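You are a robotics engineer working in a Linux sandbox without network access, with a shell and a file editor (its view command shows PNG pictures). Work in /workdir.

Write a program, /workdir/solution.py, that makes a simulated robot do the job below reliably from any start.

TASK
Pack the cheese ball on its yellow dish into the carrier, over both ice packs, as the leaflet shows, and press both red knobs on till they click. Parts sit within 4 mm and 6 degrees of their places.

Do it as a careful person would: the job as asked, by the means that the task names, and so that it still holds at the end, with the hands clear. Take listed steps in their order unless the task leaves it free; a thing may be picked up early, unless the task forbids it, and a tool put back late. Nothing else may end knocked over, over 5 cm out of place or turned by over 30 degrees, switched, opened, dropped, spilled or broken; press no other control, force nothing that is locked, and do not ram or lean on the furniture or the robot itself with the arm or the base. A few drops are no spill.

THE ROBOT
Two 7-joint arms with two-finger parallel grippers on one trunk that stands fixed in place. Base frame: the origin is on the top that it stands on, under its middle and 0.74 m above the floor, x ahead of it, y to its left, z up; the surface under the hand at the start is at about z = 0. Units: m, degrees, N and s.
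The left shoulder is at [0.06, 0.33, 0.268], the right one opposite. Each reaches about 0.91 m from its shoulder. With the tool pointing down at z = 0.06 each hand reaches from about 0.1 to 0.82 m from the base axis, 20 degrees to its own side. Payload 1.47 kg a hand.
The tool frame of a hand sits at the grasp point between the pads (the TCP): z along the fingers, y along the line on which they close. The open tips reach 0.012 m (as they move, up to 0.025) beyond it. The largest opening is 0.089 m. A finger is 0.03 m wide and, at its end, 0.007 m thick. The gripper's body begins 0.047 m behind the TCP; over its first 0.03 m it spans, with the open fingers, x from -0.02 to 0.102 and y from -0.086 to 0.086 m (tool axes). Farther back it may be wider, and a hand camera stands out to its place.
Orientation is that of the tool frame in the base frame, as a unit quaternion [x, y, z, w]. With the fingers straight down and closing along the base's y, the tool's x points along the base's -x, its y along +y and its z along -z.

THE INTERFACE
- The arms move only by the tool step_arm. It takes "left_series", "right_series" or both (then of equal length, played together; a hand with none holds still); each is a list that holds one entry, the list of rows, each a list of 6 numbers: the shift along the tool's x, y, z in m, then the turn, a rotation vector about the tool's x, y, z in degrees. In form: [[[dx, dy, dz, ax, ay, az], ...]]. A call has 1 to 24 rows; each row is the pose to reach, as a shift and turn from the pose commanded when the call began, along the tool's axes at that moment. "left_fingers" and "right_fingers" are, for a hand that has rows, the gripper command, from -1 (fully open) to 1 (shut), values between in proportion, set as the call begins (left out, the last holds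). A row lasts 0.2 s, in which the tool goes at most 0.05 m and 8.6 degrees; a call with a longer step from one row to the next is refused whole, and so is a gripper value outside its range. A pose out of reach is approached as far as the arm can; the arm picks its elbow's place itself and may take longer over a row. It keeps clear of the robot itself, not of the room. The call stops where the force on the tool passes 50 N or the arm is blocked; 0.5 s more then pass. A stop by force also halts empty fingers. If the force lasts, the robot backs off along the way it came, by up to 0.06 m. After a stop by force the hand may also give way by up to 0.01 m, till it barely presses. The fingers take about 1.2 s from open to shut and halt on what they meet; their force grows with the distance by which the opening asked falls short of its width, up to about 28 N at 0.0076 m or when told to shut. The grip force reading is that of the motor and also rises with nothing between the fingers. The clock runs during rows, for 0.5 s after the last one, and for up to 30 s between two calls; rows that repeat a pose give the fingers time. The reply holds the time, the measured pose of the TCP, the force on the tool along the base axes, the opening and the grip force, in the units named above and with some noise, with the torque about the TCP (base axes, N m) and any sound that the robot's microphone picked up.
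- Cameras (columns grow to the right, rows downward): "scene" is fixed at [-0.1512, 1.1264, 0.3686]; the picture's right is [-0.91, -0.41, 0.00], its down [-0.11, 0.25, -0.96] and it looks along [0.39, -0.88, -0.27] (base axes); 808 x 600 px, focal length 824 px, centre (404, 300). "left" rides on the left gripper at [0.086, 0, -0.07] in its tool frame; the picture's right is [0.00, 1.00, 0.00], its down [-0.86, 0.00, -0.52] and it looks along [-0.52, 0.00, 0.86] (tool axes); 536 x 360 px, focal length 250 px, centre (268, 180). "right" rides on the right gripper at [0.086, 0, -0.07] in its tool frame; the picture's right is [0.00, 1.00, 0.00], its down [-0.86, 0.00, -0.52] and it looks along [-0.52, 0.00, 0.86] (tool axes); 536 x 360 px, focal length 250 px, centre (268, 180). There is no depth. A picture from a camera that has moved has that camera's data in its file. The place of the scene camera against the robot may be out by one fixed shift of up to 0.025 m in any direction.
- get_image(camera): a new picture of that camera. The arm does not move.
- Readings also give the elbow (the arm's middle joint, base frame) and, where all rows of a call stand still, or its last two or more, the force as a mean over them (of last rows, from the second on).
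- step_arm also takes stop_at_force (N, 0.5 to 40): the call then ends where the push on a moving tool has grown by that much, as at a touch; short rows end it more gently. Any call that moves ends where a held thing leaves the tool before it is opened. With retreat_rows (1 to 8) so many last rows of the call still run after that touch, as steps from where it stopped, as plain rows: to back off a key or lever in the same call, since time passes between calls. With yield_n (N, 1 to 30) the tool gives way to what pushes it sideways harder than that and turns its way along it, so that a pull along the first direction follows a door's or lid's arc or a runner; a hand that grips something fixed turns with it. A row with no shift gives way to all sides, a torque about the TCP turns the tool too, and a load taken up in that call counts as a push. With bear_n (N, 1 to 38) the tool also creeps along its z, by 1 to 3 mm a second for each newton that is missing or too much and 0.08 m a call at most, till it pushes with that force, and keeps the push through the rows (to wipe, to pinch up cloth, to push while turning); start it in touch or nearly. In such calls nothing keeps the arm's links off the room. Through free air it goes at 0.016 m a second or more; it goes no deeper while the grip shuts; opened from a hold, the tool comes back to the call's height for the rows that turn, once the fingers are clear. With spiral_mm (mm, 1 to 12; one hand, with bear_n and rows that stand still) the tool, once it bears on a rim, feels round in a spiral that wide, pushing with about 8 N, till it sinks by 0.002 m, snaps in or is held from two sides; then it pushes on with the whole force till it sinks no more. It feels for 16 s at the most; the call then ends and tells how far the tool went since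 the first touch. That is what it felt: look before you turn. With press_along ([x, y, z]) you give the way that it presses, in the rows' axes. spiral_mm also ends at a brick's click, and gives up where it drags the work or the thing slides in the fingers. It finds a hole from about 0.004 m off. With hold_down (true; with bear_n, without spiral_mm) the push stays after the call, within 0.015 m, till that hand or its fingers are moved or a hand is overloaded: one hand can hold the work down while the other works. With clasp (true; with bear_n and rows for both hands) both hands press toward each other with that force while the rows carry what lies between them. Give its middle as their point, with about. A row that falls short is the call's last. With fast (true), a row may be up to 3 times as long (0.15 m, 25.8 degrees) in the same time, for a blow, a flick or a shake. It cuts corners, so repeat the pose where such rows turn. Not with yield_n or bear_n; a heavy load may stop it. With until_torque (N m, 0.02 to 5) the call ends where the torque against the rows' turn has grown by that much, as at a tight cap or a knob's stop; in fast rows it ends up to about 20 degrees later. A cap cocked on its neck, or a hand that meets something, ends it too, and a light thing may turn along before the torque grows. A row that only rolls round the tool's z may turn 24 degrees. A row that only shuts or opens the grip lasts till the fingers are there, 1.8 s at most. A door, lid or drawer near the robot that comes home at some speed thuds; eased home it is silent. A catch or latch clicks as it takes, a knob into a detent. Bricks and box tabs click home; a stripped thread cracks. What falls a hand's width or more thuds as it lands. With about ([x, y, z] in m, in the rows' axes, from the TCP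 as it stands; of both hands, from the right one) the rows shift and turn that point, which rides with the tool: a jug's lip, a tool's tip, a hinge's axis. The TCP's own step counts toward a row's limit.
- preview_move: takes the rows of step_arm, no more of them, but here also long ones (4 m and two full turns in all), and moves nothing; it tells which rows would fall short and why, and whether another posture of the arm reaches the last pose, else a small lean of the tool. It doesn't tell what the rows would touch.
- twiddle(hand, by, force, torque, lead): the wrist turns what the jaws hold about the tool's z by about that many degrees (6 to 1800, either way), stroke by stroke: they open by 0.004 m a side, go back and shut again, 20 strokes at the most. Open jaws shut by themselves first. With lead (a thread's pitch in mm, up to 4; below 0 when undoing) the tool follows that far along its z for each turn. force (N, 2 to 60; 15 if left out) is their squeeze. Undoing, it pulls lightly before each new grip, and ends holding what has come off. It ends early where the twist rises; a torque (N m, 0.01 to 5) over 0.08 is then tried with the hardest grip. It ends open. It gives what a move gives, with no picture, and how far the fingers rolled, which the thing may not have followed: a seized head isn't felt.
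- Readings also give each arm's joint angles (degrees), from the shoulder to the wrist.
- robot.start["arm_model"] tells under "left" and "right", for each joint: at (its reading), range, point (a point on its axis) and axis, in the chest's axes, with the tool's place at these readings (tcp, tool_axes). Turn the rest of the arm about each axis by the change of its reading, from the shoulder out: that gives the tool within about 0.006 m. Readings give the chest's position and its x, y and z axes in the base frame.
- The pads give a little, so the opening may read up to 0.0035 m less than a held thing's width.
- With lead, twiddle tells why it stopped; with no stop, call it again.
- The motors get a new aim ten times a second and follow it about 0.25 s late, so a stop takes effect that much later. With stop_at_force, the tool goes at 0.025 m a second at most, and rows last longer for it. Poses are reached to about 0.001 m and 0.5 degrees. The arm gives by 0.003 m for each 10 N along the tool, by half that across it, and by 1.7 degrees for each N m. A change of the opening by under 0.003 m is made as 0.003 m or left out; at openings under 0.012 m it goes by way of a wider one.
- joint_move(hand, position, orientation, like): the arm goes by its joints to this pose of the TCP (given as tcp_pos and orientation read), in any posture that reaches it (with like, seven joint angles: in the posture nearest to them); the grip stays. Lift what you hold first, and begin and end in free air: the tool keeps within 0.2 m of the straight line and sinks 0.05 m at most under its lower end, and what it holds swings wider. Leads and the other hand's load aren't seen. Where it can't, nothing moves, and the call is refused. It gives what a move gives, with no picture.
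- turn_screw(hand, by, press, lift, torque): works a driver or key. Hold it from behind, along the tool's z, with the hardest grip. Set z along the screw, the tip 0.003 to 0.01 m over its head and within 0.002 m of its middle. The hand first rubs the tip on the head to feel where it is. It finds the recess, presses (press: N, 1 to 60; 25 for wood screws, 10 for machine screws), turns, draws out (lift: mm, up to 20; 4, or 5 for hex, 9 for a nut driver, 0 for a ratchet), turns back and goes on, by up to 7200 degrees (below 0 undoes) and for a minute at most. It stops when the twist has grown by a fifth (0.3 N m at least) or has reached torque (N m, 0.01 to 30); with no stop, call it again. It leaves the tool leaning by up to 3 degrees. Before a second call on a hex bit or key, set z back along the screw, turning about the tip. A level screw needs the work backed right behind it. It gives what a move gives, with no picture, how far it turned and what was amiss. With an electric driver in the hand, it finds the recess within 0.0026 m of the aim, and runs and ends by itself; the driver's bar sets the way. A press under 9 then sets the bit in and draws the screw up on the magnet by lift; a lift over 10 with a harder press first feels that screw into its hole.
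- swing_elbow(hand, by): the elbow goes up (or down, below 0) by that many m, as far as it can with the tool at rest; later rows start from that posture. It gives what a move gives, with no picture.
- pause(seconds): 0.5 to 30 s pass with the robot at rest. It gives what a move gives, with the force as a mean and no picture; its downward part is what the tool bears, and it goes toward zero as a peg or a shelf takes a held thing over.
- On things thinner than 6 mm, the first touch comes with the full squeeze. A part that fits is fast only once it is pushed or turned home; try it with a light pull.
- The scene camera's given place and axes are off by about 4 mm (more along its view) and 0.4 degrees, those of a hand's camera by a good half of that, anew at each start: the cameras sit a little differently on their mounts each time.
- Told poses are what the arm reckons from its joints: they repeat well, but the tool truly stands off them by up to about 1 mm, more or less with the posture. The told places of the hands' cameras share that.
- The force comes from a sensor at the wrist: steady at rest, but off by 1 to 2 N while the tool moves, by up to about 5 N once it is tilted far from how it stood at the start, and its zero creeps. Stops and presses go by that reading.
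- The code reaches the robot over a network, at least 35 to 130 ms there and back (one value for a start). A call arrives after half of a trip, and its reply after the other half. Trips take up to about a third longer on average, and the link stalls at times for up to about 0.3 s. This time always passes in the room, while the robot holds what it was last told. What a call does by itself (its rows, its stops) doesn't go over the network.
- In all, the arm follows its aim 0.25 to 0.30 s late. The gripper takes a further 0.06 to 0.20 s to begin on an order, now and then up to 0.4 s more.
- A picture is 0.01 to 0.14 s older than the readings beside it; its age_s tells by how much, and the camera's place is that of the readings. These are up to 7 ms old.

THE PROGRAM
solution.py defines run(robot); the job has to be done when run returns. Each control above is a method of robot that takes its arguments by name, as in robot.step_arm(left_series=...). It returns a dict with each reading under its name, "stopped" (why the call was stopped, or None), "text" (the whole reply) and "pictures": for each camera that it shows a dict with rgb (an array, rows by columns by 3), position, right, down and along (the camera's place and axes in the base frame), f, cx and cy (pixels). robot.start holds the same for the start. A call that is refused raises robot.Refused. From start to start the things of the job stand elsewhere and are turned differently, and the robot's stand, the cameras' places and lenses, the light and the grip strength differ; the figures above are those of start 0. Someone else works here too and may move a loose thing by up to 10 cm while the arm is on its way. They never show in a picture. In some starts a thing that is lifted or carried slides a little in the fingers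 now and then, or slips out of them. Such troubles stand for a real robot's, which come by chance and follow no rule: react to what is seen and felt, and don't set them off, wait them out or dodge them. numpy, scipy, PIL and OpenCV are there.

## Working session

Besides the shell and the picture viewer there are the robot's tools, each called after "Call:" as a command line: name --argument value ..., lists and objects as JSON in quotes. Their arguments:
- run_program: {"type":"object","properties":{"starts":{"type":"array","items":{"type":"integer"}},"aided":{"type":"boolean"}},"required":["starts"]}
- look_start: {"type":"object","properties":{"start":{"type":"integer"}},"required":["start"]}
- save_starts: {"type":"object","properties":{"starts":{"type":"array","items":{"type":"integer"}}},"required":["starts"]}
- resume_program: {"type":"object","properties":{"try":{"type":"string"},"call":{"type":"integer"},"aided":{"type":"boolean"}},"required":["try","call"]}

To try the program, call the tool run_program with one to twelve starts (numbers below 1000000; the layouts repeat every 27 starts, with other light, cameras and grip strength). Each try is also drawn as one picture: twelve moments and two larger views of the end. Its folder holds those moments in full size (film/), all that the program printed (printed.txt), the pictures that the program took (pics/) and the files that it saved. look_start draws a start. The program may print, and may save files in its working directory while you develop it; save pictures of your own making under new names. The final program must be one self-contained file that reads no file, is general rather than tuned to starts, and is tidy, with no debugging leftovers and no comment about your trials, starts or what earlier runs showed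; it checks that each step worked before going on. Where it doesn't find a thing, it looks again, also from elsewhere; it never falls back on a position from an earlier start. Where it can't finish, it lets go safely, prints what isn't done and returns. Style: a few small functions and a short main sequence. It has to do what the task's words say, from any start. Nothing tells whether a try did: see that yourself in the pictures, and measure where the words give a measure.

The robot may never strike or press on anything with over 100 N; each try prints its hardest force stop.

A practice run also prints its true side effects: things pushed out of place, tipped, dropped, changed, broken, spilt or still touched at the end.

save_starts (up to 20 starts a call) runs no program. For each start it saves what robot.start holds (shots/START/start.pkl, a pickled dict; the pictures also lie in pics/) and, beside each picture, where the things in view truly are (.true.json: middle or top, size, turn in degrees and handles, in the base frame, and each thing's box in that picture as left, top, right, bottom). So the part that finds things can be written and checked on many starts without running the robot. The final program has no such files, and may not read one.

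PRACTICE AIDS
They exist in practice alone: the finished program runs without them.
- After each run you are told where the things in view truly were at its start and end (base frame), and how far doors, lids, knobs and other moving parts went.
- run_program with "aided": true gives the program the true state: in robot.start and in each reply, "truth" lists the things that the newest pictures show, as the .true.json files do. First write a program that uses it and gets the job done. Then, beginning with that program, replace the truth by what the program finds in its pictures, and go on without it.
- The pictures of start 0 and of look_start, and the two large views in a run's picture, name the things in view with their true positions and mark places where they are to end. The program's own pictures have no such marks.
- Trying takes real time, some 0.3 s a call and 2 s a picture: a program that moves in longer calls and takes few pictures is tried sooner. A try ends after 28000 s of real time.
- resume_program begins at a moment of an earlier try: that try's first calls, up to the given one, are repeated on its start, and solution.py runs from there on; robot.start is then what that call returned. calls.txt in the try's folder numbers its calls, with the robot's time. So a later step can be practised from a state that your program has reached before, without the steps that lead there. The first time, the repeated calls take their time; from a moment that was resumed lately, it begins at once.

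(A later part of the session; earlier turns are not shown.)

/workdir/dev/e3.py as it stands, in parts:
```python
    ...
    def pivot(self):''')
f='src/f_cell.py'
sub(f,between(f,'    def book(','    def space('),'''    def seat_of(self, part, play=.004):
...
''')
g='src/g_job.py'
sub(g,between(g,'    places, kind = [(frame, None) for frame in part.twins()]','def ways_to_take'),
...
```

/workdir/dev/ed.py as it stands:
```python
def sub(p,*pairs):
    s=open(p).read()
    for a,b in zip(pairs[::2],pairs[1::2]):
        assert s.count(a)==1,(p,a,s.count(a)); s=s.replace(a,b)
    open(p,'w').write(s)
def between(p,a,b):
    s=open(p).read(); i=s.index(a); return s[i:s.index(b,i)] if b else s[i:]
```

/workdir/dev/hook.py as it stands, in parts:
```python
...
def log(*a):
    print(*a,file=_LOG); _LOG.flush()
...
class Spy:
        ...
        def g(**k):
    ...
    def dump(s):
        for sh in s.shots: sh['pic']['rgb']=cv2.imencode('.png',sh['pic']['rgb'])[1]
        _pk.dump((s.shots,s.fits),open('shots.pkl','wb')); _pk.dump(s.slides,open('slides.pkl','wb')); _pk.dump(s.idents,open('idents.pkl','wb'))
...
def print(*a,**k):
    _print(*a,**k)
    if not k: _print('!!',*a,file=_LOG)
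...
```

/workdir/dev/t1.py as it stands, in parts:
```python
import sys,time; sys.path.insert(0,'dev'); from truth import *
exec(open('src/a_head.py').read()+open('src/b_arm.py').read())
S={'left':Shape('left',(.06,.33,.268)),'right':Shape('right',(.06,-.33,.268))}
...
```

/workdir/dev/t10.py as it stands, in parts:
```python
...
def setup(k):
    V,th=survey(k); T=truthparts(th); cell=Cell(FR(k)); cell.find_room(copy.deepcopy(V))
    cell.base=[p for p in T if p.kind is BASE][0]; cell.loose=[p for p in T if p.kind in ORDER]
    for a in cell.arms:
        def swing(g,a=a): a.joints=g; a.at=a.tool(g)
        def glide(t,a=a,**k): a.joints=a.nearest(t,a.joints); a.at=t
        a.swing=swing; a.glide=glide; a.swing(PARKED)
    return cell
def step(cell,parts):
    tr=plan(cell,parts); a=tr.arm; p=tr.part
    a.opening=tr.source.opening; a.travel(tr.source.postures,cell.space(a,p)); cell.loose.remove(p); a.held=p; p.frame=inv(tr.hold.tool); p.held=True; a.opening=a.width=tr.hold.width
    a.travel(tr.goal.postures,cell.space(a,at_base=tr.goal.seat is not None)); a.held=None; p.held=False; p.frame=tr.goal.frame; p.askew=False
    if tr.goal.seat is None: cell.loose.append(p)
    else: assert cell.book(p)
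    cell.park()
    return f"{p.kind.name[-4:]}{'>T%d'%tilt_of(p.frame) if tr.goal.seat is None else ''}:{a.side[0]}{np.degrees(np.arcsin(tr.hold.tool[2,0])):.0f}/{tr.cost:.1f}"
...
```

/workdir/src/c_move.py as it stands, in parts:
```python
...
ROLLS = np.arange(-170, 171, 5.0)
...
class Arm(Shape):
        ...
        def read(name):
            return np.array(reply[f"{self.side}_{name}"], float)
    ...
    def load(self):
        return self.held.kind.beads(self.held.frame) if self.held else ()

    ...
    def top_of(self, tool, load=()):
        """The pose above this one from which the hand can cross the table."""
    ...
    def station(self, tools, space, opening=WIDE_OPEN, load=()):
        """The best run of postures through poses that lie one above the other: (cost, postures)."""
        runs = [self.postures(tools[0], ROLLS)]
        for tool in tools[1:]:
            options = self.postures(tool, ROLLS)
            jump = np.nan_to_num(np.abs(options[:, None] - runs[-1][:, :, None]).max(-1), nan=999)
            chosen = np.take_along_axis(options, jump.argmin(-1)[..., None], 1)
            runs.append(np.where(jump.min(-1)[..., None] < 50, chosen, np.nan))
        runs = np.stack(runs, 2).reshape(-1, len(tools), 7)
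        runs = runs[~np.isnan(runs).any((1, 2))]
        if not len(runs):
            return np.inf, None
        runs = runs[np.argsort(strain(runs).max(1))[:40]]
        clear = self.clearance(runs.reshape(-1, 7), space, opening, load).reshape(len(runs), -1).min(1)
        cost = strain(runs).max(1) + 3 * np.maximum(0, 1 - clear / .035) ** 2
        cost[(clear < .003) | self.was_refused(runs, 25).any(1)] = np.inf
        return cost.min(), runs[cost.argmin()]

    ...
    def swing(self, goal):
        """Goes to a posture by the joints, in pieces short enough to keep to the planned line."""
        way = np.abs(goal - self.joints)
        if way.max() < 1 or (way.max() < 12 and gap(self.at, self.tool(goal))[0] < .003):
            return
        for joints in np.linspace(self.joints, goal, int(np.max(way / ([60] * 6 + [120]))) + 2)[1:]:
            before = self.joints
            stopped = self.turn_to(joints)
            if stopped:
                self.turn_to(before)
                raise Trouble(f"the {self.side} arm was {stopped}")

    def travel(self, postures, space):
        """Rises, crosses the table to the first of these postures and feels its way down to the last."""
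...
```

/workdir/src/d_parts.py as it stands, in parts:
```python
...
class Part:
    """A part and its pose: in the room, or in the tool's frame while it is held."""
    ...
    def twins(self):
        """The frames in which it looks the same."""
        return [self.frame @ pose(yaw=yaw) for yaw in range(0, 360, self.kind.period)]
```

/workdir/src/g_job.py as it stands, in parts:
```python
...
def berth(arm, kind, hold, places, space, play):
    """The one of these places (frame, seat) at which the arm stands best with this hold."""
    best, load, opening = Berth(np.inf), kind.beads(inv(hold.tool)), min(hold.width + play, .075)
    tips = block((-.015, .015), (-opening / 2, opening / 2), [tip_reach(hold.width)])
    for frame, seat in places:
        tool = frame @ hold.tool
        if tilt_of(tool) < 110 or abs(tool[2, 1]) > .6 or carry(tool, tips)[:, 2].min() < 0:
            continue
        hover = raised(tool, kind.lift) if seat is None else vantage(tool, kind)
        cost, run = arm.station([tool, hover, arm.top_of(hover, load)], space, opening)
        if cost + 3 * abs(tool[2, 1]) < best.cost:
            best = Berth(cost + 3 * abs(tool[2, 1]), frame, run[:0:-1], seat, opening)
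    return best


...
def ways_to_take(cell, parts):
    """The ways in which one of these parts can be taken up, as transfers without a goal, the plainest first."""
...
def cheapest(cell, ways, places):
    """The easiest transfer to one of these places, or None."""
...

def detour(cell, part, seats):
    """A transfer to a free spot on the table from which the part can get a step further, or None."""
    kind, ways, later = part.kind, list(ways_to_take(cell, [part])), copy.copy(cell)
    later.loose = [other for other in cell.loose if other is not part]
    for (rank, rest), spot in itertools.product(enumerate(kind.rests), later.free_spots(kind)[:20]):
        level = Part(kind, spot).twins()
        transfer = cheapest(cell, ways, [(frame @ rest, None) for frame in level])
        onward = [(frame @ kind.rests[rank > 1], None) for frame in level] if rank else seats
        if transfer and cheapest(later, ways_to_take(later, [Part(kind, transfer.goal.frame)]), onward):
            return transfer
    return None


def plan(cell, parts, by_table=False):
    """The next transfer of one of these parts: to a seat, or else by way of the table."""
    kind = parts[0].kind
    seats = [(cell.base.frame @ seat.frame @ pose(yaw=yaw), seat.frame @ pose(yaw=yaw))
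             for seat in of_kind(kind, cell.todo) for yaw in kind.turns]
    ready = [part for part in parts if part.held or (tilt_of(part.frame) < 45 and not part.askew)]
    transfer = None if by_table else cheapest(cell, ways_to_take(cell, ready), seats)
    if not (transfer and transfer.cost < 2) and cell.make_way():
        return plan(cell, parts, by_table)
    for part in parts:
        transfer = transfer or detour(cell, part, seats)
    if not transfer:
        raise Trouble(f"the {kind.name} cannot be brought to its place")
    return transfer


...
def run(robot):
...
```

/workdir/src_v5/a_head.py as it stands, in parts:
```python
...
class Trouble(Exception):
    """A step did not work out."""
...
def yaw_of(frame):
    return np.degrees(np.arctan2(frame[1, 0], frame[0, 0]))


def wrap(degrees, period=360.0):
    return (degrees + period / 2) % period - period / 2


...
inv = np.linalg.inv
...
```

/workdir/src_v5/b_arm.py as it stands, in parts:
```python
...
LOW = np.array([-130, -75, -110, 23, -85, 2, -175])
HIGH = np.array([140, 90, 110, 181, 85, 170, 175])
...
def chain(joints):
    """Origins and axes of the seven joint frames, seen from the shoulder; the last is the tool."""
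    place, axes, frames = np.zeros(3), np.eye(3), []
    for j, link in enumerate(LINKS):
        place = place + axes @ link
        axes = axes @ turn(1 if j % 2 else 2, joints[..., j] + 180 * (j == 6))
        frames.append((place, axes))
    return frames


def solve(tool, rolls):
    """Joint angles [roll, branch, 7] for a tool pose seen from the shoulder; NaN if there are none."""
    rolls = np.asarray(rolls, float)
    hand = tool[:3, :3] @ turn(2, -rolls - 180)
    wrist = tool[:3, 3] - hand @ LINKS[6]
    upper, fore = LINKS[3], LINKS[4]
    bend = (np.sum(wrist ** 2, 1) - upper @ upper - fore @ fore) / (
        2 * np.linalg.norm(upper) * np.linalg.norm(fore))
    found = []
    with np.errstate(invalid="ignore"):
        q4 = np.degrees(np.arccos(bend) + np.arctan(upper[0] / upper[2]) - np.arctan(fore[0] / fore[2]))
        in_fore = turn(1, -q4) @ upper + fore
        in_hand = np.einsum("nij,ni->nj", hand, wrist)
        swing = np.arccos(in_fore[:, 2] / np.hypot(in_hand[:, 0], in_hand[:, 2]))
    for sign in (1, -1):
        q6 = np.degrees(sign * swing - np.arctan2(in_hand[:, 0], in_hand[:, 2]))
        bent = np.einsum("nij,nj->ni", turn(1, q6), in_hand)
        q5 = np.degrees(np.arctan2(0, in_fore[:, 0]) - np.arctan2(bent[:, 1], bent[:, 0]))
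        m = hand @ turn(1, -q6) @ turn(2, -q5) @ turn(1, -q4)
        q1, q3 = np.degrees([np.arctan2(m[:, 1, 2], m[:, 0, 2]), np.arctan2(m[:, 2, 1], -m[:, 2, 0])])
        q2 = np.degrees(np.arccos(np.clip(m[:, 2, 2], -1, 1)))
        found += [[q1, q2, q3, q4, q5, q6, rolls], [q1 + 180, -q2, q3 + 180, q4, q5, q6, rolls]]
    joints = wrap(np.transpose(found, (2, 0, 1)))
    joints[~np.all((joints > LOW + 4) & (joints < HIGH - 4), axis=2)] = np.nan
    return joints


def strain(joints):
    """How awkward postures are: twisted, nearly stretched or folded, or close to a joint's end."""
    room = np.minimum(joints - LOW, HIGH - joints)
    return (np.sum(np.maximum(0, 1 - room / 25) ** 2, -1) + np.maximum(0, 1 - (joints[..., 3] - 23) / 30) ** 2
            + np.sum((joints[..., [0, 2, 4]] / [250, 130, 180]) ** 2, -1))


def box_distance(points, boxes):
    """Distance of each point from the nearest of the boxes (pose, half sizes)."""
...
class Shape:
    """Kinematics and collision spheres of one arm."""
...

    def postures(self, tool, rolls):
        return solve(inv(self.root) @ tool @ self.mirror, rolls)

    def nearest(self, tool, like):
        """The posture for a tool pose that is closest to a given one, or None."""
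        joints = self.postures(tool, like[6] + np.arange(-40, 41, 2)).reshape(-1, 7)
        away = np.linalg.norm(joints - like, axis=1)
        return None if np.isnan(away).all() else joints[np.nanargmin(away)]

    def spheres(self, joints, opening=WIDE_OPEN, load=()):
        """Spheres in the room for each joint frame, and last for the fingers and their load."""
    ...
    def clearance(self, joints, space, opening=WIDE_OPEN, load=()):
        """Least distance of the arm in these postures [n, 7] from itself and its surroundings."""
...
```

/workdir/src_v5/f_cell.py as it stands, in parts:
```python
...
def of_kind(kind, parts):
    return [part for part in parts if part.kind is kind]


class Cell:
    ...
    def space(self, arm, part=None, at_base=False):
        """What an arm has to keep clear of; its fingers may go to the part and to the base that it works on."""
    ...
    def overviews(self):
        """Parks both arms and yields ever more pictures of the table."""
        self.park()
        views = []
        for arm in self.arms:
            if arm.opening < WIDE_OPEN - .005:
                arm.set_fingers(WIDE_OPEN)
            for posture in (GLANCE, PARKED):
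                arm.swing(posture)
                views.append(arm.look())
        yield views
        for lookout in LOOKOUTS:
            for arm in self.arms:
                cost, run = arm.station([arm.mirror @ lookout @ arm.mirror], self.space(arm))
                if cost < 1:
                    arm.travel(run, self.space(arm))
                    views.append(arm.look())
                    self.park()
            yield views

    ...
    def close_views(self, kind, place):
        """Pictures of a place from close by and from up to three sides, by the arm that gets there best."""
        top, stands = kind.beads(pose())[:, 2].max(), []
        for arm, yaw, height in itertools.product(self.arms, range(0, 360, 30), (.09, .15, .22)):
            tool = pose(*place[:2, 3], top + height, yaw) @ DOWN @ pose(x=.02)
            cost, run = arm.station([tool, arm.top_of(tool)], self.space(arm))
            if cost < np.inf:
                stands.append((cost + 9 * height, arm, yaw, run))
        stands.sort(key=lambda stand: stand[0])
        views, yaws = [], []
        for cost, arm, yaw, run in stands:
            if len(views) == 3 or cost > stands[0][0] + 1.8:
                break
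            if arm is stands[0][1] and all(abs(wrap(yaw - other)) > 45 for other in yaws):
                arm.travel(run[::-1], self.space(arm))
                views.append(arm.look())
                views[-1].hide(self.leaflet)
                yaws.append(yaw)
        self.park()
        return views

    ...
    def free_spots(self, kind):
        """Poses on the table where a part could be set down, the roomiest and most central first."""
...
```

```bash
cd /workdir && grep -h -i "leant\|blocked" runs/0{1[5-9],2*}_*/log.txt | cut -c1-300 | head -30; grep -n -B8 -A4 -m1 -i "leant" runs/025_start218/log.txt | cut -c1-330
```

```text
306 460.7 step r [0.3954, -0.44, 0.0341] F [0.3, 0.0, -0.2] M [0.01, 0.0, 0.01] w 0.0504 0.1 {'stop_at_force': 8} ['the right forearm leant on something, up to 10 N']
333 796.0 step l [0.5221, 0.2885, 0.0351] F [0.1, -0.4, 0.2] M [0.07, 0.03, 0.01] w 0.0747 0.1 {'stop_at_force': 8} ['the left forearm leant on something, up to 27 N']
334 797.6 step l [0.5215, 0.2882, 0.0344] F [0.1, -0.3, 0.2] M [0.13, 0.0, 0.0] w 0.0529 27.9 {'left_fingers': 1.0} ['the left forearm leant on something, up to 28 N']
337 801.7 step l [0.5205, 0.2863, 0.0932] F [-0.2, -0.3, -1.5] M [0.16, -0.02, 0.01] w 0.0529 27.5  ['the left forearm leant on something, up to 17 N']
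416 978.6 step l [0.5224, 0.2854, 0.0369] F [-0.3, -0.2, -1.2] M [0.13, -0.03, 0.01] w 0.0529 27.1 {'stop_at_force': 5} ['the left forearm leant on something, up to 58 N', 'stopped in row 21 (left hand): the arm was blocked (forearm on something outside); the commanded pose is now t']
483 1129.5 step l [0.5258, 0.3007, 0.0394] F [-0.4, -0.3, 0.4] M [0.05, -0.04, 0.02] w 0.0744 0.1 {'stop_at_force': 8} ['the left forearm leant on something, up to 50 N']
484 1130.8 step l [0.5267, 0.301, 0.0394] F [-1.2, 0.1, 2.0] M [-0.01, 0.06, -0.04] w 0.0536 21.3 {'left_fingers': 1.0} ['the left forearm leant on something, up to 50 N', 'stopped in row 1 (left hand): the arm was blocked (forearm on something outside); the commanded pose is now th']
485 1131.8 step l [0.5269, 0.301, 0.0397] F [-0.6, -0.4, 0.5] M [0.03, -0.08, 0.0] w 0.0536 27.3 {'left_fingers': 1.0} ['the left forearm leant on something, up to 24 N']
488 1135.8 step l [0.5258, 0.3007, 0.0988] F [-0.3, -0.1, -1.2] M [0.14, -0.04, 0.01] w 0.0536 27.4  ['the left forearm leant on something, up to 11 N']
494 1150.7 step l [0.5221, 0.2878, 0.044] F [-0.5, -0.3, -0.7] M [0.14, -0.07, 0.01] w 0.0533 26.9 {'stop_at_force': 5} ['the left forearm leant on something, up to 56 N', 'stopped in row 21 (left hand): the arm was blocked (forearm on something outside); the commanded pose is now t']
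572 1330.4 step l [0.5222, 0.2855, 0.0391] F [-0.1, 0.1, -1.0] M [0.1, -0.02, 0.0] w 0.0533 26.7 {'stop_at_force': 5} ['the left forearm leant on something, up to 56 N', 'stopped in row 21 (left hand): the arm was blocked (forearm on something outside); the commanded pose is now t']
648 1501.6 step l [0.5218, 0.2846, 0.0398] F [-0.1, -0.3, -0.9] M [0.16, -0.01, 0.01] w 0.0529 27.7 {'stop_at_force': 5} ['the left forearm leant on something, up to 55 N', 'stopped in row 20 (left hand): the arm was blocked (forearm on something outside); the commanded pose is now t']
649 1503.1 step l [0.522, 0.2831, 0.0406] F [-0.1, 0.0, 0.9] M [0.02, -0.03, 0.0] w 0.0744 0.1 {'left_fingers': -0.685} ['the left forearm leant on something, up to 29 N']
650 1506.8 step l [0.5218, 0.2391, 0.1001] F [0.0, 0.1, 1.1] M [0.0, 0.0, 0.0] w 0.0744 0.0  ['the left forearm leant on something, up to 7 N']
727 1675.0 step l [0.5241, 0.2845, 0.0398] F [-0.2, 0.5, -1.0] M [0.06, -0.03, 0.0] w 0.0529 27.4 {'stop_at_force': 5} ['the left forearm leant on something, up to 57 N', 'stopped in row 21 (left hand): the arm was blocked (forearm on something outside); the commanded pose is now t']
872 1989.9 step l [0.5229, 0.2769, 0.0719] F [-0.5, 0.6, 0.6] M [-0.06, -0.08, 0.01] w 0.0744 0.0  ['the left forearm leant on something, up to 51 N', 'stopped in row 5 (left hand): the arm was blocked (forearm on something outside); the commanded pose is now th']
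875 1992.5 step l [0.5238, 0.277, 0.0704] F [-0.5, 0.6, 0.6] M [-0.05, -0.07, 0.02] w 0.0744 0.0 {'stop_at_force': 8} ['the left forearm leant on something, up to 57 N', 'stopped in row 4 (left hand): the arm was blocked (forearm on something outside); the commanded pose is now th']
876 1993.5 step l [0.524, 0.277, 0.0706] F [-0.4, 0.5, 0.7] M [-0.04, -0.06, 0.02] w 0.0744 0.0 {'left_fingers': -0.685} ['the left forearm leant on something, up to 13 N']
877 1994.8 step l [0.5203, 0.2793, 0.0929] F [-0.5, 0.7, 0.7] M [-0.06, -0.07, 0.01] w 0.0744 0.1  ['the left forearm leant on something, up to 7 N']
1014 2293.3 step l [0.5243, 0.2848, 0.0715] F [-0.3, 0.9, 0.9] M [-0.1, -0.05, 0.02] w 0.0747 0.0  ['the left forearm leant on something, up to 48 N', 'stopped in row 5 (left hand): the arm was blocked (forearm on something outside); the commanded pose is now th']
1017 2295.9 step l [0.5253, 0.2851, 0.0712] F [-0.5, 1.1, 0.6] M [-0.12, -0.07, 0.02] w 0.0747 0.0 {'stop_at_force': 8} ['the left forearm leant on something, up to 53 N', 'stopped in row 4 (left hand): the arm was blocked (forearm on something outside); the commanded pose is now th']
1018 2296.9 step l [0.5254, 0.285, 0.0712] F [-0.4, 1.0, 0.7] M [-0.11, -0.05, 0.01] w 0.0747 0.1 {'left_fingers': -0.685} ['the left forearm leant on something, up to 10 N']
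1019 2298.2 step l [0.521, 0.2863, 0.0929] F [-0.3, 0.9, 0.8] M [-0.09, -0.04, 0.01] w 0.0747 0.0  ['the left forearm leant on something, up to 8 N']
1082 2435.9 step l [0.5247, 0.2852, 0.0741] F [-0.2, 0.7, 0.6] M [-0.07, -0.03, 0.01] w 0.0747 0.2  ['the left forearm leant on something, up to 48 N', 'stopped in row 5 (left hand): the arm was blocked (forearm on something outside); the commanded pose is now th']
1085 2438.5 step l [0.526, 0.2859, 0.0738] F [-0.2, 0.8, 0.6] M [-0.08, -0.02, 0.01] w 0.0747 0.0 {'stop_at_force': 8} ['the left forearm leant on something, up to 54 N', 'stopped in row 4 (left hand): the arm was blocked (forearm on something outside); the commanded pose is now th']
1086 2439.6 step l [0.5261, 0.2857, 0.0739] F [-0.3, 0.7, 0.7] M [-0.07, -0.04, 0.01] w 0.0747 0.0 {'left_fingers': -0.685} ['the left forearm leant on something, up to 9 N']
1087 2440.9 step l [0.5202, 0.2861, 0.0923] F [-0.1, 0.8, 0.8] M [-0.08, -0.02, -0.01] w 0.0747 0.1  ['the left forearm leant on something, up to 8 N']
1151 2581.6 step l [0.5221, 0.2845, 0.0731] F [-0.2, 0.7, 0.7] M [-0.07, -0.03, 0.0] w 0.0747 0.0  ['the left forearm leant on something, up to 42 N', 'stopped in row 5 (left hand): the arm was blocked (forearm on something outside); the commanded pose is now th']
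1154 2584.5 step l [0.5251, 0.2859, 0.0709] F [-0.1, 0.8, 0.7] M [-0.08, -0.01, -0.01] w 0.0747 0.1 {'stop_at_force': 8} ['the left forearm leant on something, up to 54 N', 'stopped in row 5 (left hand): the arm was blocked (forearm on something outside); the commanded pose is now th']
1155 2585.5 step l [0.5252, 0.2858, 0.071] F [-0.1, 0.7, 0.6] M [-0.07, -0.01, 0.0] w 0.0747 0.1 {'left_fingers': -0.685} ['the left forearm leant on something, up to 5 N']
322-326 783.8 join l [0.5198, 0.2833, 0.2107] q [-52, -1, 53, 121, 12, 60, -95] 9.2 de 3 F [0.1, -0.5, 0.4]  
323-327 789.4 step l [0.5222, 0.2832, 0.0937] F [0.0, -0.2, 0.5] M [0.04, 0.01, 0.01] w 0.0747 0.1 {'stop_at_force': 8} 
324-329 get_image left shot 54
325-  FIT13 ice pack share 1.00 moved [ 3.2 -0.2  0. ] [0. 0. 0.] 
326-330 792.4 step l [0.5194, 0.2861, 0.0636] F [0.1, -0.2, 0.3] M [0.03, 0.02, 0.0] w 0.0747 0.0  
327-332 get_image left shot 55
328-  FIT14 ice pack share 1.00 moved [0.2 0.  0. ] [ 0.  -0.  -0.1] 
329-  FIT15 ice pack share 1.00 moved [-0.   0.1  0. ] [ 0. -0.  0.] 
330:333 796.0 step l [0.5221, 0.2885, 0.0351] F [0.1, -0.4, 0.2] M [0.07, 0.03, 0.01] w 0.0747 0.1 {'stop_at_force': 8} ['the left forearm leant on something, up to 27 N']
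331-334 797.6 step l [0.5215, 0.2882, 0.0344] F [0.1, -0.3, 0.2] M [0.13, 0.0, 0.0] w 0.0529 27.9 {'left_fingers': 1.0} ['the left forearm leant on something, up to 28 N']
332-336 get_image left shot 56
333-337 801.7 step l [0.5205, 0.2863, 0.0932] F [-0.2, -0.3, -1.5] M [0.16, -0.02, 0.01] w 0.0529 27.5  ['the left forearm leant on something, up to 17 N']
334-338 802.9 join l [0.5208, 0.2864, 0.2114] q [-46, 0, 47, 120, 11, 61, -94] 0.6 de 2 F [0.0, -0.4, -1.5]  
```

```bash
cd /workdir && cat dev/sv.py | head -40; cat > dev/drift.py <<'E'
exec(open('dev/sv.py').read())
import glob,re
rows=[]
for d in sorted(glob.glob('runs/02[0-5]_*')):
    try: shots,_=pickle.load(open(d+'/shots.pkl','rb'))
    except Exception as e: continue
    ev={}
    for l in open(d+'/log.txt'):
        m=re.match(r'(\d+) ([\d.]+) (join|step) ([lr]) (\[.*?\])( q (\[.*?\]))?',l)
        if m: ev[int(m[1])]=(m[3],m[4],float(m[2]),np.array(eval(m[5])),np.array(eval(m[7]),float) if m[7] else None)
    byn={s['n']:s for s in shots}
    for n,e in ev.items():
        if e[0]=='join' and ev.get(n+1,('',))[0]=='step' and n+3 in byn and ev[n+1][1]==e[1] and e[3][2]-ev[n+1][3][2]>.03:
            s=byn[n+3]; side=s['side']; qs=[e[4],np.array(s['rd'][side+'_joint angles'])]; ts=[e[2],ev[n+1][2]]
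            k=n+3
            while k<n+12:
                k+=1
                if ev.get(k,('',))[0]=='join': break
                if k in byn and byn[k]['side']==side: qs.append(np.array(byn[k]['rd'][side+'_joint angles'])); ts.append(byn[k]['rd']['clock'])
            rows.append((d,n,side,qs,ts))
pickle.dump(rows,open('/tmp/drift.pkl','wb')); print(len(rows))
for r in rows[:3]+rows[-6:]:
    print(r[0],r[1],r[2]); 
    for q,t in zip(r[3],r[4]): print('  ',t,np.round(q).astype(int))
E
python dev/drift.py
```

```text
import sys,pickle,json,numpy as np,cv2
sys.path.insert(0,'dev'); from truth import KIND
from rect import tile
def src(*names): 
    import glob
    return ''.join(open(f).read() for f in sorted(glob.glob('src/*.py')) if not names or f[4] in names)
exec(src())
np.set_printoptions(precision=3,suppress=True,linewidth=200)
class FA:
    def __init__(s,rd,side):
        s.side=side; s.held=None; s.heard=''; Arm.note(s,rd)
def mkview(sh): return View(sh['pic'],FA(sh['rd'],sh['side']))
def sv_truth(s,S=None):
    S=S or pickle.load(open(f'dev/sv/{s}.pkl','rb')); th={}
    for t in [t for sh in S for t in sh['truth']]+[t for c in('scene','left','right') for t in json.load(open(f'shots/{s}/pics/000_{c}.true.json'))['things']]:
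        if t['name'] in KIND: th[(t['name'],tuple(t['centre']))]=t
    return [(KIND[t['name']],t['centre'][0],t['centre'][1],t['yaw']) for t in th.values()]
def survey(s):
    S=pickle.load(open(f'dev/sv/{s}.pkl','rb'))
    return [mkview(sh) for sh in S],sv_truth(s,S)
def draw(view,parts,sc=1.5,crop=None,gain=1.2):
    im=cv2.resize(np.clip(view.rgb[...,::-1]*gain,0,255).astype(np.uint8),None,fx=sc,fy=sc,interpolation=cv2.INTER_CUBIC)
    for p in parts:
        for col,pts,sp,n in outline(view,[(c,carry(inv(view.camera)@(view.tool@p.frame if p.held else p.frame),k)) for c,k in p.kind.pieces]):
            o=edge_offsets(view,col,sp,n,3)
            for q,e in zip(sp,o): cv2.circle(im,tuple(np.round((q+.5)*sc-.5).astype(int).tolist()),0,(0,255,0) if abs(e)<1.2 else (0,255,255) if abs(e)<9 else (0,0,255),-1 if sc<1.5 else 2)
    if crop is not None:
        p=parts[0]; c=view.pixels(carry(inv(view.camera)@(view.tool@p.frame if p.held else p.frame),(0,0,.01)))*sc
        im=cv2.getRectSubPix(im,crop,tuple(c.tolist()))
    return im
K={'base':BASE,'pack':PACK,'shelf':SHELF,'dish':DISH,'dome':DOME,'knob':KNOB,'leaflet':LEAFLET}
def truthparts(th): return [Part(K[k],pose(x,y,0,yaw+90)@pose(-.096) if k=='leaflet' else pose(x,y,0,yaw)) for k,x,y,yaw in th]
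609
runs/022_start211 20 right
   29.1 [ 64  30  13  81   3  67 105]
   34.6 [ 64  37  12  90   3  51 104]
   38.7 [ 64  40  12  89   3  48 103]
   44.4 [ 65  43  12  90   2  45 103]
runs/022_start211 33 right
   50.5 [42 16 12 99  5 71 50]
   55.9 [ 42  24  12 108   4  55  49]
   58.3 [ 42  24  12 108   4  55  49]
   63.5 [ 44  23  13 114   6  50  52]
runs/022_start211 66 left
   102.3 [-46 -46 -12 155 -12  80 -15]
   107.8 [-47 -33 -16 168 -16  54 -13]
   111.9 [-47 -27 -17 171 -15  46 -10]
   117.6 [-46 -18 -17 171 -15  36  -9]
runs/025_start218 1063 left
   2368.7 [-14   6  28 114  -3  61  15]
   2373.5 [-12  14  26 121  -8  46  18]
runs/025_start218 1078 left
   2427.5 [-88   9  92 120   2  60 -88]
   2433.0 [-60  23  63 128 -16  42 -78]
   2437.1 [-57  25  59 129 -19  38 -77]
runs/025_start218 1122 left
   2491.5 [ 11   4   4 115   0  61 -45]
   2496.3 [ 11  12   4 123  -1  46 -45]
runs/025_start218 1127 left
   2501.9 [ 12   3  -1 117   0  60  71]
   2506.8 [ 11  11  -1 124   0  45  70]
runs/025_start218 1132 left
   2511.2 [-12   6  25 114  -3  61  14]
   2516.0 [-14  14  27 121  -9  46  19]
runs/025_start218 1147 left
   2573.0 [-88   8  92 120   2  60 -88]
   2578.6 [-60  23  63 129 -15  42 -79]
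   2582.7 [-56  25  59 129 -19  39 -77]
```

```bash
cd /workdir && cat > dev/drift2.py <<'E'
exec(open('dev/sv.py').read())
rows=pickle.load(open('/tmp/drift.pkl','rb'))
st=pickle.load(open('shots/0/start.pkl','rb'))
S={s:Shape(s,np.add(st['chest position'],st['arm_model'][s]['point'][0])) for s in('left','right')}
def jac(q):
    fr=chain(q); p=fr[-1][0]; J=[]
    for j,(o,a) in enumerate(fr):
        ax=a[:,1 if j%2 else 2]; J.append(np.r_[np.cross(ax,p-o),ax])
    return np.array(J).T
def toolq(q):
    f=np.eye(4); f[:3,3],f[:3,:3]=chain(q)[-1]; return f
def track(q0,q1,W=np.ones(7),n=12):
    A,B=toolq(q0),toolq(q1); rv=Rotation.from_matrix(B[:3,:3]@A[:3,:3].T).as_rotvec(); q=q0.copy()
    for s in list(np.linspace(0,1,n+1)[1:])+[1,1]:
        T=toolq(q); R=Rotation.from_rotvec(rv*s).as_matrix()@A[:3,:3]
        e=np.r_[A[:3,3]+s*(B-A)[:3,3]-T[:3,3],Rotation.from_matrix(R@T[:3,:3].T).as_rotvec()]
        q=q+np.degrees(W*(np.linalg.pinv(jac(q)*W)@e))
    return q
def null(q):
    v=np.linalg.svd(jac(q))[2][-1]; return v
def elbow(q): return chain(q)[3][0]
if __name__=='__main__':
  out=[]
  for d,n,side,qs,ts in rows:
    q0,q1=qs[0],qs[-1]
    a=track(q0,q1); c=solve(toolq(q1),[q0[6]]).reshape(-1,7); 
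    c=c[np.nanargmin(np.linalg.norm(c-q1,axis=1))] if not np.isnan(c).all() else q1*np.nan
    out.append((1000*np.linalg.norm(elbow(a)-elbow(q1)),1000*np.linalg.norm(elbow(c)-elbow(q1)),np.abs(a-q1).max(),np.abs(c-q1).max()))
  out=np.array(out); print(np.nanpercentile(out,[50,75,90,95,99,100],axis=0))
  for i in np.argsort(-out[:,0])[:25]: 
    r=rows[i]; print(r[0][5:],r[1],r[2][0],out[i].round(0),r[3][0].round().astype(int),r[3][-1].round().astype(int),track(r[3][0],r[3][-1]).round().astype(int),round(r[4][-1]-r[4][0]))
E
python dev/drift2.py
```

```text
[[  0.651   7.825   0.52    6.314]
 [  1.339  17.836   0.982  15.886]
 [  2.901  30.75    1.761  28.024]
 [  4.033  46.794   2.577  38.76 ]
 [  6.823  86.696   5.303  68.438]
 [ 57.619 108.479  11.616  84.563]]
022_start220 323 r [58. 48. 12. 10.] [  20  -56   52  149   39   67 -167] [  25  -38   61  159   40   41 -160] [  18  -48   68  158   51   49 -168] 10
023_start220 313 r [57. 50. 12. 10.] [  20  -55   52  149   39   67 -167] [  25  -38   61  159   39   42 -160] [  18  -48   68  158   51   49 -168] 9
023_start230 148 l [8. 9. 6. 7.] [ 85  -4   1 124   0  59 145] [ 79  16   6 134  -3  30 148] [ 85  16   1 134   0  30 145] 15
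023_start236 198 l [ 8. 58.  4. 34.] [ 60   7  23 109 -14  67 -75] [ 58  22  24 121 -28  43 -62] [ 62  22  20 121 -26  43 -64] 15
022_start215 300 r [ 7. 15.  4.  9.] [ -29   -4  -32  126  -11   50 -135] [ -37   18  -23  136    2   20 -140] [ -33   18  -27  136    5   20 -143] 15
023_start229 89 r [ 7. 25.  7. 27.] [ 63   2  26 118  -1  60  90] [ 58  12  32 125  -9  45  95] [ 64  11  25 125  -7  45  94] 5
022_start224 509 r [ 7. 29.  5. 23.] [ 36   9  13 104  -9  74 -41] [ 32  17  17 114 -14  58 -36] [ 37  17  12 114 -13  58 -37] 11
024_start237 477 r [ 6. 11.  5.  9.] [-33  -4 -18 122  -3  71 -10] [-39  14 -12 134   2  42 -12] [-34  15 -17 134   3  42 -14] 15
025_start218 723 l [ 6. 54.  3. 37.] [-56  -1  58 121  13  60 -95] [-52  17  56 129  -6  41 -83] [-50  16  53 129  -4  40 -84] 6
025_start218 456 l [ 6. 14.  5. 13.] [-10   5  24 115  -2  61 -45] [ -4  13  18 122  -6  46 -42] [ -9  13  23 122  -7  46 -41] 5
022_start223 85 l [ 6. 10.  5.  8.] [ 63  -6 -12 127  -2  59 144] [ 69  15 -14 128   6  37 142] [ 65  15 -10 128   4  37 143] 13
023_start237 181 r [6. 8. 6. 9.] [ 67   3  18 117  -1  60 -95] [ 73  11  11 124  -3  45 -93] [ 68  11  17 124  -5  45 -92] 5
025_start218 379 l [ 5. 20.  5. 18.] [ 34   4 -23 115   2  61  70] [ 38  13 -27 123   8  46  66] [ 33  13 -22 123   7  46  67] 5
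025_start218 854 l [ 5. 19.  5. 19.] [ 37   3 -21 116   1  61 -75] [ 41  12 -25 124   7  45 -79] [ 36  11 -20 124   6  45 -78] 6
025_start218 631 l [ 5. 26.  2. 13.] [-33   0  33 120  11  60 -95] [-31  21  32 130  -3  31 -88] [-29  21  30 130  -1  31 -89] 15
025_start218 108 l [ 5. 44.  2. 20.] [  52   32    2   81   33   89 -126] [  48   45    4   81   31   79 -134] [  50   45    1   80   33   79 -134] 13
025_start218 534 l [ 5. 20.  5. 19.] [ 32   3 -21 116   1  60  70] [ 36  12 -25 124   7  45  66] [ 31  12 -20 124   6  45  67] 5
022_start221 306 l [5. 9. 3. 5.] [ 48  41  16  61 -19  98 -24] [ 48  44  13  72 -18  83 -22] [ 47  44  16  72 -20  84 -21] 10
025_start218 568 l [ 5. 53.  2. 37.] [-63  -1  64 121  13  60  85] [-51  17  55 130  -6  40  97] [-53  18  57 129  -8  40  98] 6
023_start234 171 r [ 5. 42.  4. 49.] [ 11   2  34 114  -8  71 -51] [ 17  11  29 123 -17  55 -43] [ 13  12  33 123 -18  55 -42] 10
024_start237 256 r [5. 2. 5. 2.] [ 68   3  17 117  -1  60 -94] [ 73  11  11 125  -2  45 -94] [ 68  11  16 125  -4  45 -93] 5
024_start237 174 r [ 5.  9.  5. 10.] [ 68   3  17 117  -1  61 -95] [ 74  11  11 124  -3  45 -93] [ 69  11  16 124  -4  45 -92] 5
025_start218 607 l [5. 2. 5. 2.] [  8   3   2 117   0  60  70] [  3  11   7 124  -1  45  70] [  8  11   2 124   0  45  69] 5
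023_start232 206 l [ 5. 40.  2. 14.] [  36   50   66   73  -48   75 -161] [  37   60   56   83  -57   56 -155] [  36   61   57   83  -58   57 -155] 14
025_start218 476 l [ 5. 61.  2. 28.] [-55   0  56 120  12  60 -95] [-45  25  45 130 -16  32 -79] [-44  24  44 130 -14  32 -80] 16
```

```bash
cd /workdir && cat dev/ed.py && cp -r src src_v6 && grep -h -o "stopped in row [0-9]* ([a-z ]*): [^;']*" runs/02*/log.txt | sed 's/row [0-9]*//; s/[0-9.]\+/N/g' | sort | uniq -c | sort -rn | head; grep -h "stopped" runs/025_start218/calls.txt | head -3 | cut -c1-300; head -5 runs/025_start218/calls.txt | cut -c1-200
```

```text
def sub(p,*pairs):
    s=open(p).read()
    for a,b in zip(pairs[::2],pairs[1::2]):
        assert s.count(a)==1,(p,a,s.count(a)); s=s.replace(a,b)
    open(p,'w').write(s)
def between(p,a,b):
    s=open(p).read(); i=s.index(a); return s[i:s.index(b,i)] if b else s[i:]
    256 stopped in  (left hand): the force on the tool changed by as much as was asked
    224 stopped in  (right hand): the force on the tool changed by as much as was asked
     14 stopped in  (left hand): the arm was blocked (forearm on something outside)
     10 stopped in  (left hand): the held thing left the tool
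      2 stopped in  (right hand): the held thing left the tool
      1 stopped in  (left hand): the force on the tool passed its limit at N N (the readings are from after the 
      1 stopped in  (left hand): the force on the tool passed its limit at N N (the readings are from after the
1 2.2 s joint_move
2 4.4 s joint_move
3 6.3 s joint_move
4 8.2 s joint_move
5 10.1 s joint_move
```

```bash
cd /workdir && cat > /tmp/e1.py <<'E'
exec(open('dev/ed.py').read())
sub('src/b_arm.py',
'''    place, axes, frames = np.zeros(3), np.eye(3), []
''','''    place, axes, frames = np.zeros(joints.shape[:-1] + (3,)), np.eye(3), []
''',
'''    joints = wrap(np.transpose(found, (2, 0, 1)))
    joints[~np.all((joints > LOW + 4) & (joints < HIGH - 4), axis=2)] = np.nan
    return joints
''','''    joints = wrap(np.transpose(found, (2, 0, 1))).reshape(-1, 7)
    return joints[in_range(joints)]


def track(joints, tool):
    """Where postures end when the tool goes straight to a pose, moving the joints least; NaN if it can't."""
    for share in (1 / 4, 1 / 3, 1 / 2, 1, 1, 1):
        places, axes = (np.stack(each, 1) for each in zip(*chain(joints)))
        spins = np.where(np.arange(7)[:, None] % 2, axes[..., 1], axes[..., 2])
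        slopes = np.concatenate([np.cross(spins, places[:, -1:] - places), spins], 2)
        miss = np.c_[share * (tool[:3, 3] - places[:, -1]), np.cross(axes[:, -1], tool[:3, :3], axis=-2).sum(2) / 2]
        pull = np.linalg.solve(np.swapaxes(slopes, 1, 2) @ slopes + 1e-6 * np.eye(6), miss[..., None])
        joints = joints + np.degrees(slopes @ pull)[..., 0]
    return np.where((in_range(joints) & (np.linalg.norm(miss, axis=1) < .001))[:, None], joints, np.nan)
''',
'''def solve(tool, rolls):
    """Joint angles [roll, branch, 7] for a tool pose seen from the shoulder; NaN if there are none."""
''','''def in_range(joints):
    return np.all((joints > LOW + 4) & (joints < HIGH - 4), axis=-1)


def solve(tool, rolls):
    """The postures with these angles of the last joint that give a tool pose, seen from the shoulder."""
''',
'''    def postures(self, tool, rolls):
        return solve(inv(self.root) @ tool @ self.mirror, rolls)
''','''    def local(self, tool):
        return inv(self.root) @ tool @ self.mirror
''',
'''        joints = self.postures(tool, like[6] + np.arange(-40, 41, 2)).reshape(-1, 7)
        away = np.linalg.norm(joints - like, axis=1)
        return None if np.isnan(away).all() else joints[np.nanargmin(away)]
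''','''        joints = solve(self.local(tool), like[6] + np.arange(-40, 41, 2))
        return min(joints, key=lambda posture: np.linalg.norm(posture - like), default=None)
''')
sub('src/c_move.py',
between('src/c_move.py','''        """The best run of postures through''','''        if not len(runs):'''),
'''        """The best run of postures down through poses that lie one below the other: (cost, postures)."""
        runs = solve(self.local(tools[0]), ROLLS)[:, None]
        for tool in tools[1:]:
            runs = np.concatenate([runs, track(runs[:, -1], self.local(tool))[:, None]], 1)
            runs = runs[~np.isnan(runs).any((1, 2))]
''',
'''raise Trouble(f"the {self.side} arm was {stopped}")''','''raise Trouble(f"the {self.side} arm stopped: {stopped}")''')
sub('src/f_cell.py','arm.station([tool, arm.top_of(tool)]','arm.station([arm.top_of(tool), tool]','arm.travel(run[::-1], self.space(arm))','arm.travel(run, self.space(arm))')
sub('src/g_job.py','arm.station([tool, hover, arm.top_of(hover, load)], space, opening)','arm.station([arm.top_of(hover, load), hover, tool], space, opening)','run[:0:-1]','run[:-1]',
between('src/g_job.py','def detour(','def plan('),
'''def detour(cell, part, seats):
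    """A transfer to a free spot on the table from which the part can get to a seat, or None."""
    kind, ways, later = part.kind, list(ways_to_take(cell, [part])), copy.copy(cell)
    later.loose = [other for other in cell.loose if other is not part]
    for (rank, rest), spot in itertools.product(enumerate(kind.rests), later.free_spots(kind)[:20]):
        stages = [[(frame @ each, None) for frame in Part(kind, spot).twins()]
                  for each in (rest, *kind.rests[:min(rank, 2)][::-1])]
        first = last = cheapest(cell, ways, stages[0])
        for places in stages[1:] + [seats]:
            last = last and cheapest(later, ways_to_take(later, [Part(kind, last.goal.frame)]), places)
        if last:
            return first
    return None


''')
E
python /tmp/e1.py; grep -n "postures(" src/*.py dev/t10.py dev/hook.py; sed -i 's/^def track(/def track2(/; s/a=track(/a=track2(/; s/,track(r/,track2(r/; s/c=solve(toolq(q1),\[q0\[6\]\]).reshape(-1,7); /c=track(q0[None],toolq(q1));/' dev/drift2.py; python dev/drift2.py | head -12
```

```text
[[ 0.651  0.655  0.52   0.548]
 [ 1.339  1.418  0.982  1.013]
 [ 2.901  3.     1.761  1.787]
 [ 4.033  4.381  2.577  2.603]
 [ 6.823  7.549  5.303  5.308]
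 [57.619 57.354 11.616 11.57 ]]
022_start220 323 r [58. 57. 12. 12.] [  20  -56   52  149   39   67 -167] [  25  -38   61  159   40   41 -160] [  18  -48   68  158   51   49 -168] 10
023_start220 313 r [57. 57. 12. 12.] [  20  -55   52  149   39   67 -167] [  25  -38   61  159   39   42 -160] [  18  -48   68  158   51   49 -168] 9
023_start230 148 l [8. 8. 6. 6.] [ 85  -4   1 124   0  59 145] [ 79  16   6 134  -3  30 148] [ 85  16   1 134   0  30 145] 15
023_start236 198 l [8. 8. 4. 4.] [ 60   7  23 109 -14  67 -75] [ 58  22  24 121 -28  43 -62] [ 62  22  20 121 -26  43 -64] 15
022_start215 300 r [7. 9. 4. 5.] [ -29   -4  -32  126  -11   50 -135] [ -37   18  -23  136    2   20 -140] [ -33   18  -27  136    5   20 -143] 15
023_start229 89 r [7. 7. 7. 6.] [ 63   2  26 118  -1  60  90] [ 58  12  32 125  -9  45  95] [ 64  11  25 125  -7  45  94] 5
```

```bash
cd /workdir && (OMP_NUM_THREADS=1 python dev/t10.py $(seq 0 2 26) > /tmp/a.txt 2>&1 &  OMP_NUM_THREADS=1 python dev/t10.py $(seq 1 2 26) > /tmp/b.txt 2>&1; wait); cat /tmp/a.txt /tmp/b.txt | sort -n | cut -c1-220
```

```text
0 pack:r-10/0.7 pack:l-10/1.0 helf:l-0/0.4 dish:r-10/0.6 dome:l10/0.1 knob:r-10/0.7 knob:r-30/1.8 11s
1 pack:r-0/0.1 pack:l20/1.4 helf:l-0/0.1 dish:l-10/0.6 dome:l10/0.0 knob:l-10/0.7 knob:l-10/0.7 9s
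2 pack:r-0/0.4 pack:l20/2.7 helf:r-0/0.0 dish:r-10/0.7 dome:l10/0.1 knob:r-10/1.3 knob>T0:r-30/1.7 knob:l-10/0.8 27s
3 pack:l-0/0.2 pack:r-0/0.3 helf:r10/0.5 dish:r-10/0.5 dome:l20/0.5 knob:r-10/0.7 knob:r-20/1.0 5s
4 pack:r-0/0.3 pack:l10/0.9 helf:l-0/0.1 dish:l-10/0.6 dome:l10/0.1 knob:l-10/0.7 knob:r-10/5.1 11s
5 pack:l-0/0.1 pack:r10/0.6 helf:r-0/0.0 dish:l-10/0.6 dome:l10/0.1 knob:r-10/0.7 knob:l-20/1.0 5s
6 pack:l-0/0.1 pack:r-10/0.6 helf:r-0/0.2 dish:r-0/0.9 dome:l10/0.1 knob:r-10/1.0 knob:l-0/3.1 10s
7 pack:r-0/0.2 pack:l-0/1.9 helf:r-0/0.4 dish:r-10/0.9 dome:l10/0.1 knob:r-10/0.7 knob:r-10/0.8 10s
8 pack:r-0/0.1 pack:r-0/0.1 helf:r-0/0.0 dish:r-10/0.7 dome:l10/0.0 knob:r-10/0.7 knob:l-10/0.7 6s
9 pack:r-0/0.1 pack:r10/1.7 helf:r10/0.5 dish:r-10/0.5 dome:l10/0.0 knob:l-10/0.7 knob:l-10/0.8 8s
10 pack:r-0/0.1 pack:r-0/0.1 helf:r-0/0.0 dish:r-10/0.5 dome:l10/0.3 knob:r-10/0.7 knob:r-20/0.9 6s
11 pack:r-0/0.1 pack:r-0/0.1 helf:r-0/0.1 dish:r-10/0.5 dome:r10/0.1 knob:r-0/1.8 knob:r-0/3.4 10s
12 pack:l-0/0.7 pack:l30/1.8 helf:l-0/0.1 dish:l-10/0.9 dome:l10/0.0 knob:l-10/0.7 knob:l-10/0.9 12s
13 pack:r-0/0.1 pack:r-0/0.2 helf:r-0/0.0 dish:l-20/1.2 dome:l10/0.1 knob:r-10/1.5 knob:r-20/2.1 8s
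14 pack:r-0/0.1 pack:l-0/1.7 helf:r-0/0.0 dish:l-10/0.6 dome:l10/0.1 knob:r-10/0.6 knob:r-20/1.3 8s
15 pack:r-0/0.5 pack:r-0/0.6 helf:r-0/0.0 dish:l-10/0.8 dome:l10/0.1 knob:r-10/0.9 knob:r-20/1.1 8s
16 pack:r-0/0.1 pack:l-10/1.0 helf:r-0/0.1 dish:l-10/1.1 dome:l10/0.0 knob:l-10/0.7 knob:l-10/0.7 8s
17 pack:r10/0.6 pack:r-0/0.7 helf:l-0/0.1 dish:l-10/0.6 dome:l10/0.1 knob:r-10/0.7 knob:l-10/0.7 9s
18 pack:r-0/0.1 pack:r-0/0.2 helf:r-0/0.1 dish:r-10/0.6 dome:l10/0.1 knob:l-10/0.7 knob:r-10/1.1 6s
19 pack:r-0/0.2 pack:r-0/0.3 helf:r-0/0.0 dish:r-10/0.6 dome:l10/0.1 knob:r-10/0.7 knob:l-10/0.9 5s
20 pack:r-0/0.1 pack:r10/1.9 helf:r-0/0.0 dish:r-10/0.5 dome:l10/0.0 knob:l-10/0.9 knob:r-20/1.0 8s
21 pack:l-0/0.1 pack:r-0/0.2 helf:r-0/0.2 dish:r-10/0.5 dome:r20/0.5 knob:r-10/0.7 knob:r-20/1.2 4s
22 pack:r-10/0.5 pack:l-10/0.9 helf:l-0/0.1 dish:l-0/1.0 dome:l10/0.0 knob:l-10/1.1 knob:l-10/1.6 11s
23 pack:r-0/0.1 pack:l-0/0.7 helf:l-0/0.0 dish:l-10/0.5 dome:l10/0.1 knob:l-10/0.7 knob:l-20/0.9 6s
24 pack:r-0/0.6 pack:l20/1.4 helf:r-0/0.0 dish:l-10/0.6 dome:l10/0.0 knob:l-10/0.7 knob:r-10/1.1 9s
25 pack:l-0/0.1 pack:r-0/0.8 helf:r-0/0.3 dish:r-10/0.7 dome:l10/0.1 knob:r-10/0.7 knob:r-10/0.7 6s
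26 pack:r-0/0.1 pack:l-0/0.1 helf:r-0/0.0 dish:r-10/0.6 dome:l20/0.5 knob:l-10/0.8 knob:r-10/2.7 9s
```

```bash
cd /workdir && cat > dev/t11.py <<'E'
import sys; A=sys.argv[1:]; __name__='x'; exec(open('dev/t10.py').read())
for k in map(int,A):
    cell=setup(k); print('layout',k,np.round(cell.edges,3),'leaflet',cell.leaflet.frame[:2,3],yaw_of(cell.leaflet.frame))
    while cell.todo:
        parts=of_kind(cell.todo[0].kind,cell.loose); tr=plan(cell,parts); a=tr.arm; p=tr.part
        if tr.cost>2.4:
            print(p.kind.name,a.side,p.frame[:2,3],'cost',round(tr.cost,2),'hold',tr.hold.cost,'src',round(tr.source.cost,2),'goal',round(tr.goal.cost,2))
            for b,sp in((tr.source,cell.space(a,p)),(tr.goal,cell.space(a,p,True))):
                q=np.vstack([b.postures,track(b.postures[-1:],a.local(b.frame@tr.hold.tool))]); g=a.spheres(q,b.opening)
                print('  q',q[-1].round(),'strain',strain(q).round(2),'clear',a.clearance(q,sp,b.opening))
                d=np.array([[(box_distance(G[...,:3],[bx])-G[...,3]).min() for bx in sp['solid']] for G in g[1:]]); i,j=np.unravel_index(d.argmin(),d.shape); print('    nearest solid: link',i+1,'box',j,d.min().round(3))
            print('  best sources',sorted((round(w.cost,2),w.arm.side[0],round(np.degrees(np.arcsin(w.hold.tool[2,0])))) for w in ways_to_take(cell,[p]))[:5])
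        step(cell,parts)
E
python dev/t11.py 4 6 11 26 2
```

```text
layout 4 [ 0.736 -0.492  0.688] leaflet [0.542 0.096] 0.1332617142715605
knob right [ 0.396 -0.446] cost 5.13 hold 0.4 src 2.2 goal 2.53
  q [-101.  -52.   96.  148.   65.   47. -140.] strain [0.49 0.66 1.1 ] clear [0.014 0.014 0.014]
    nearest solid: link 7 box 1 0.014
  q [ 10. -56.  78. 159.  69.  53. 165.] strain [1.18 1.07 1.05] clear [0.025 0.039 0.012]
    nearest solid: link 2 box 1 0.045
  best sources [(np.float64(2.6), 'r', -10), (np.float64(2.85), 'r', -20), (np.float64(3.18), 'r', -30), (np.float64(3.19), 'r', -30), (np.float64(3.31), 'l', -30)]
layout 6 [ 0.736 -0.788  0.392] leaflet [ 0.541 -0.201] 0.039760041374554266
knob left [ 0.222 -0.367] cost 3.13 hold 0.0 src 1.29 goal 1.84
  q [ 78.  68.  -3.  42.   3.  69. -15.] strain [0.1  0.54 0.3 ] clear [0.025 0.033 0.017]
    nearest solid: link 6 box 22 0.017
  q [ 61.  32.  21. 101. -14.  50. -87.] strain [0.09 0.09 0.09] clear [0.008 0.011 0.01 ]
    nearest solid: link 1 box 2 0.132
  best sources [(np.float64(1.29), 'l', 0), (np.float64(1.47), 'r', -30), (np.float64(1.48), 'r', -20), (np.float64(1.49), 'r', -30), (np.float64(3.47), 'r', -10)]
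layout 11 [ 0.732 -0.792  0.388] leaflet [ 0.54  -0.204] 0.520385495653818
knob right [ 0.165 -0.548] cost 3.37 hold 0.0 src 0.62 goal 2.75
  q [-45. -19. -26. 174. -21.  25.  30.] strain [0.06 0.46 0.62] clear [0.074 0.074 0.057]
    nearest solid: link 6 box 1 0.123
  q [  73.  -60.  -52.  177.  -50.   62. -119.] strain [0.9  1.16 1.15] clear [0.059 0.052 0.01 ]
    nearest solid: link 2 box 1 0.108
  best sources [(np.float64(0.59), 'r', -10), (np.float64(0.62), 'r', 0), (np.float64(0.85), 'r', -20), (np.float64(1.24), 'r', -30), (np.float64(1.4), 'r', -30)]
layout 26 [ 0.736 -0.792  0.388] leaflet [ 0.54  -0.203] 0.03762375506602245
knob right [ 0.271 -0.752] cost 2.71 hold 0.4 src 2.07 goal 0.24
  q [ -40.   17.  -20.  136.   -1.   20. -140.] strain [0.06 0.06 0.13] clear [0.007 0.007 0.007]
    nearest solid: link 7 box 1 0.007
  q [-12.  -3.   7. 147.  16.  39.  65.] strain [0.01 0.01 0.01] clear [0.073 0.06  0.025]
    nearest solid: link 7 box 4 0.1
  best sources [(np.float64(2.47), 'r', -10), (np.float64(2.81), 'r', -20), (np.float64(3.65), 'r', -30), (np.float64(3.84), 'r', -30)]
layout 2 [ 0.692 -0.74   0.44 ] leaflet [ 0.495 -0.155] -0.06406707344565182
ice pack left [0.2   0.087] cost 2.73 hold 2.175 src 0.51 goal 0.05
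  q [ 84.   9. -13. 141.  -9.  48. 161.] strain [0.29 0.32 0.32] clear [0.08  0.032 0.026]
    nearest solid: link 7 box 22 0.026
  q [  40.   42.   17.   90.    8.   58. -122.] strain [0.05 0.05 0.04] clear [0.073 0.073 0.04 ]
    nearest solid: link 6 box 4 0.117
  best sources [(np.float64(2.61), 'l', -10), (np.float64(2.68), 'l', 20), (np.float64(2.74), 'l', 10), (np.float64(2.81), 'l', 30), (np.float64(3.02), 'r', 10)]
```

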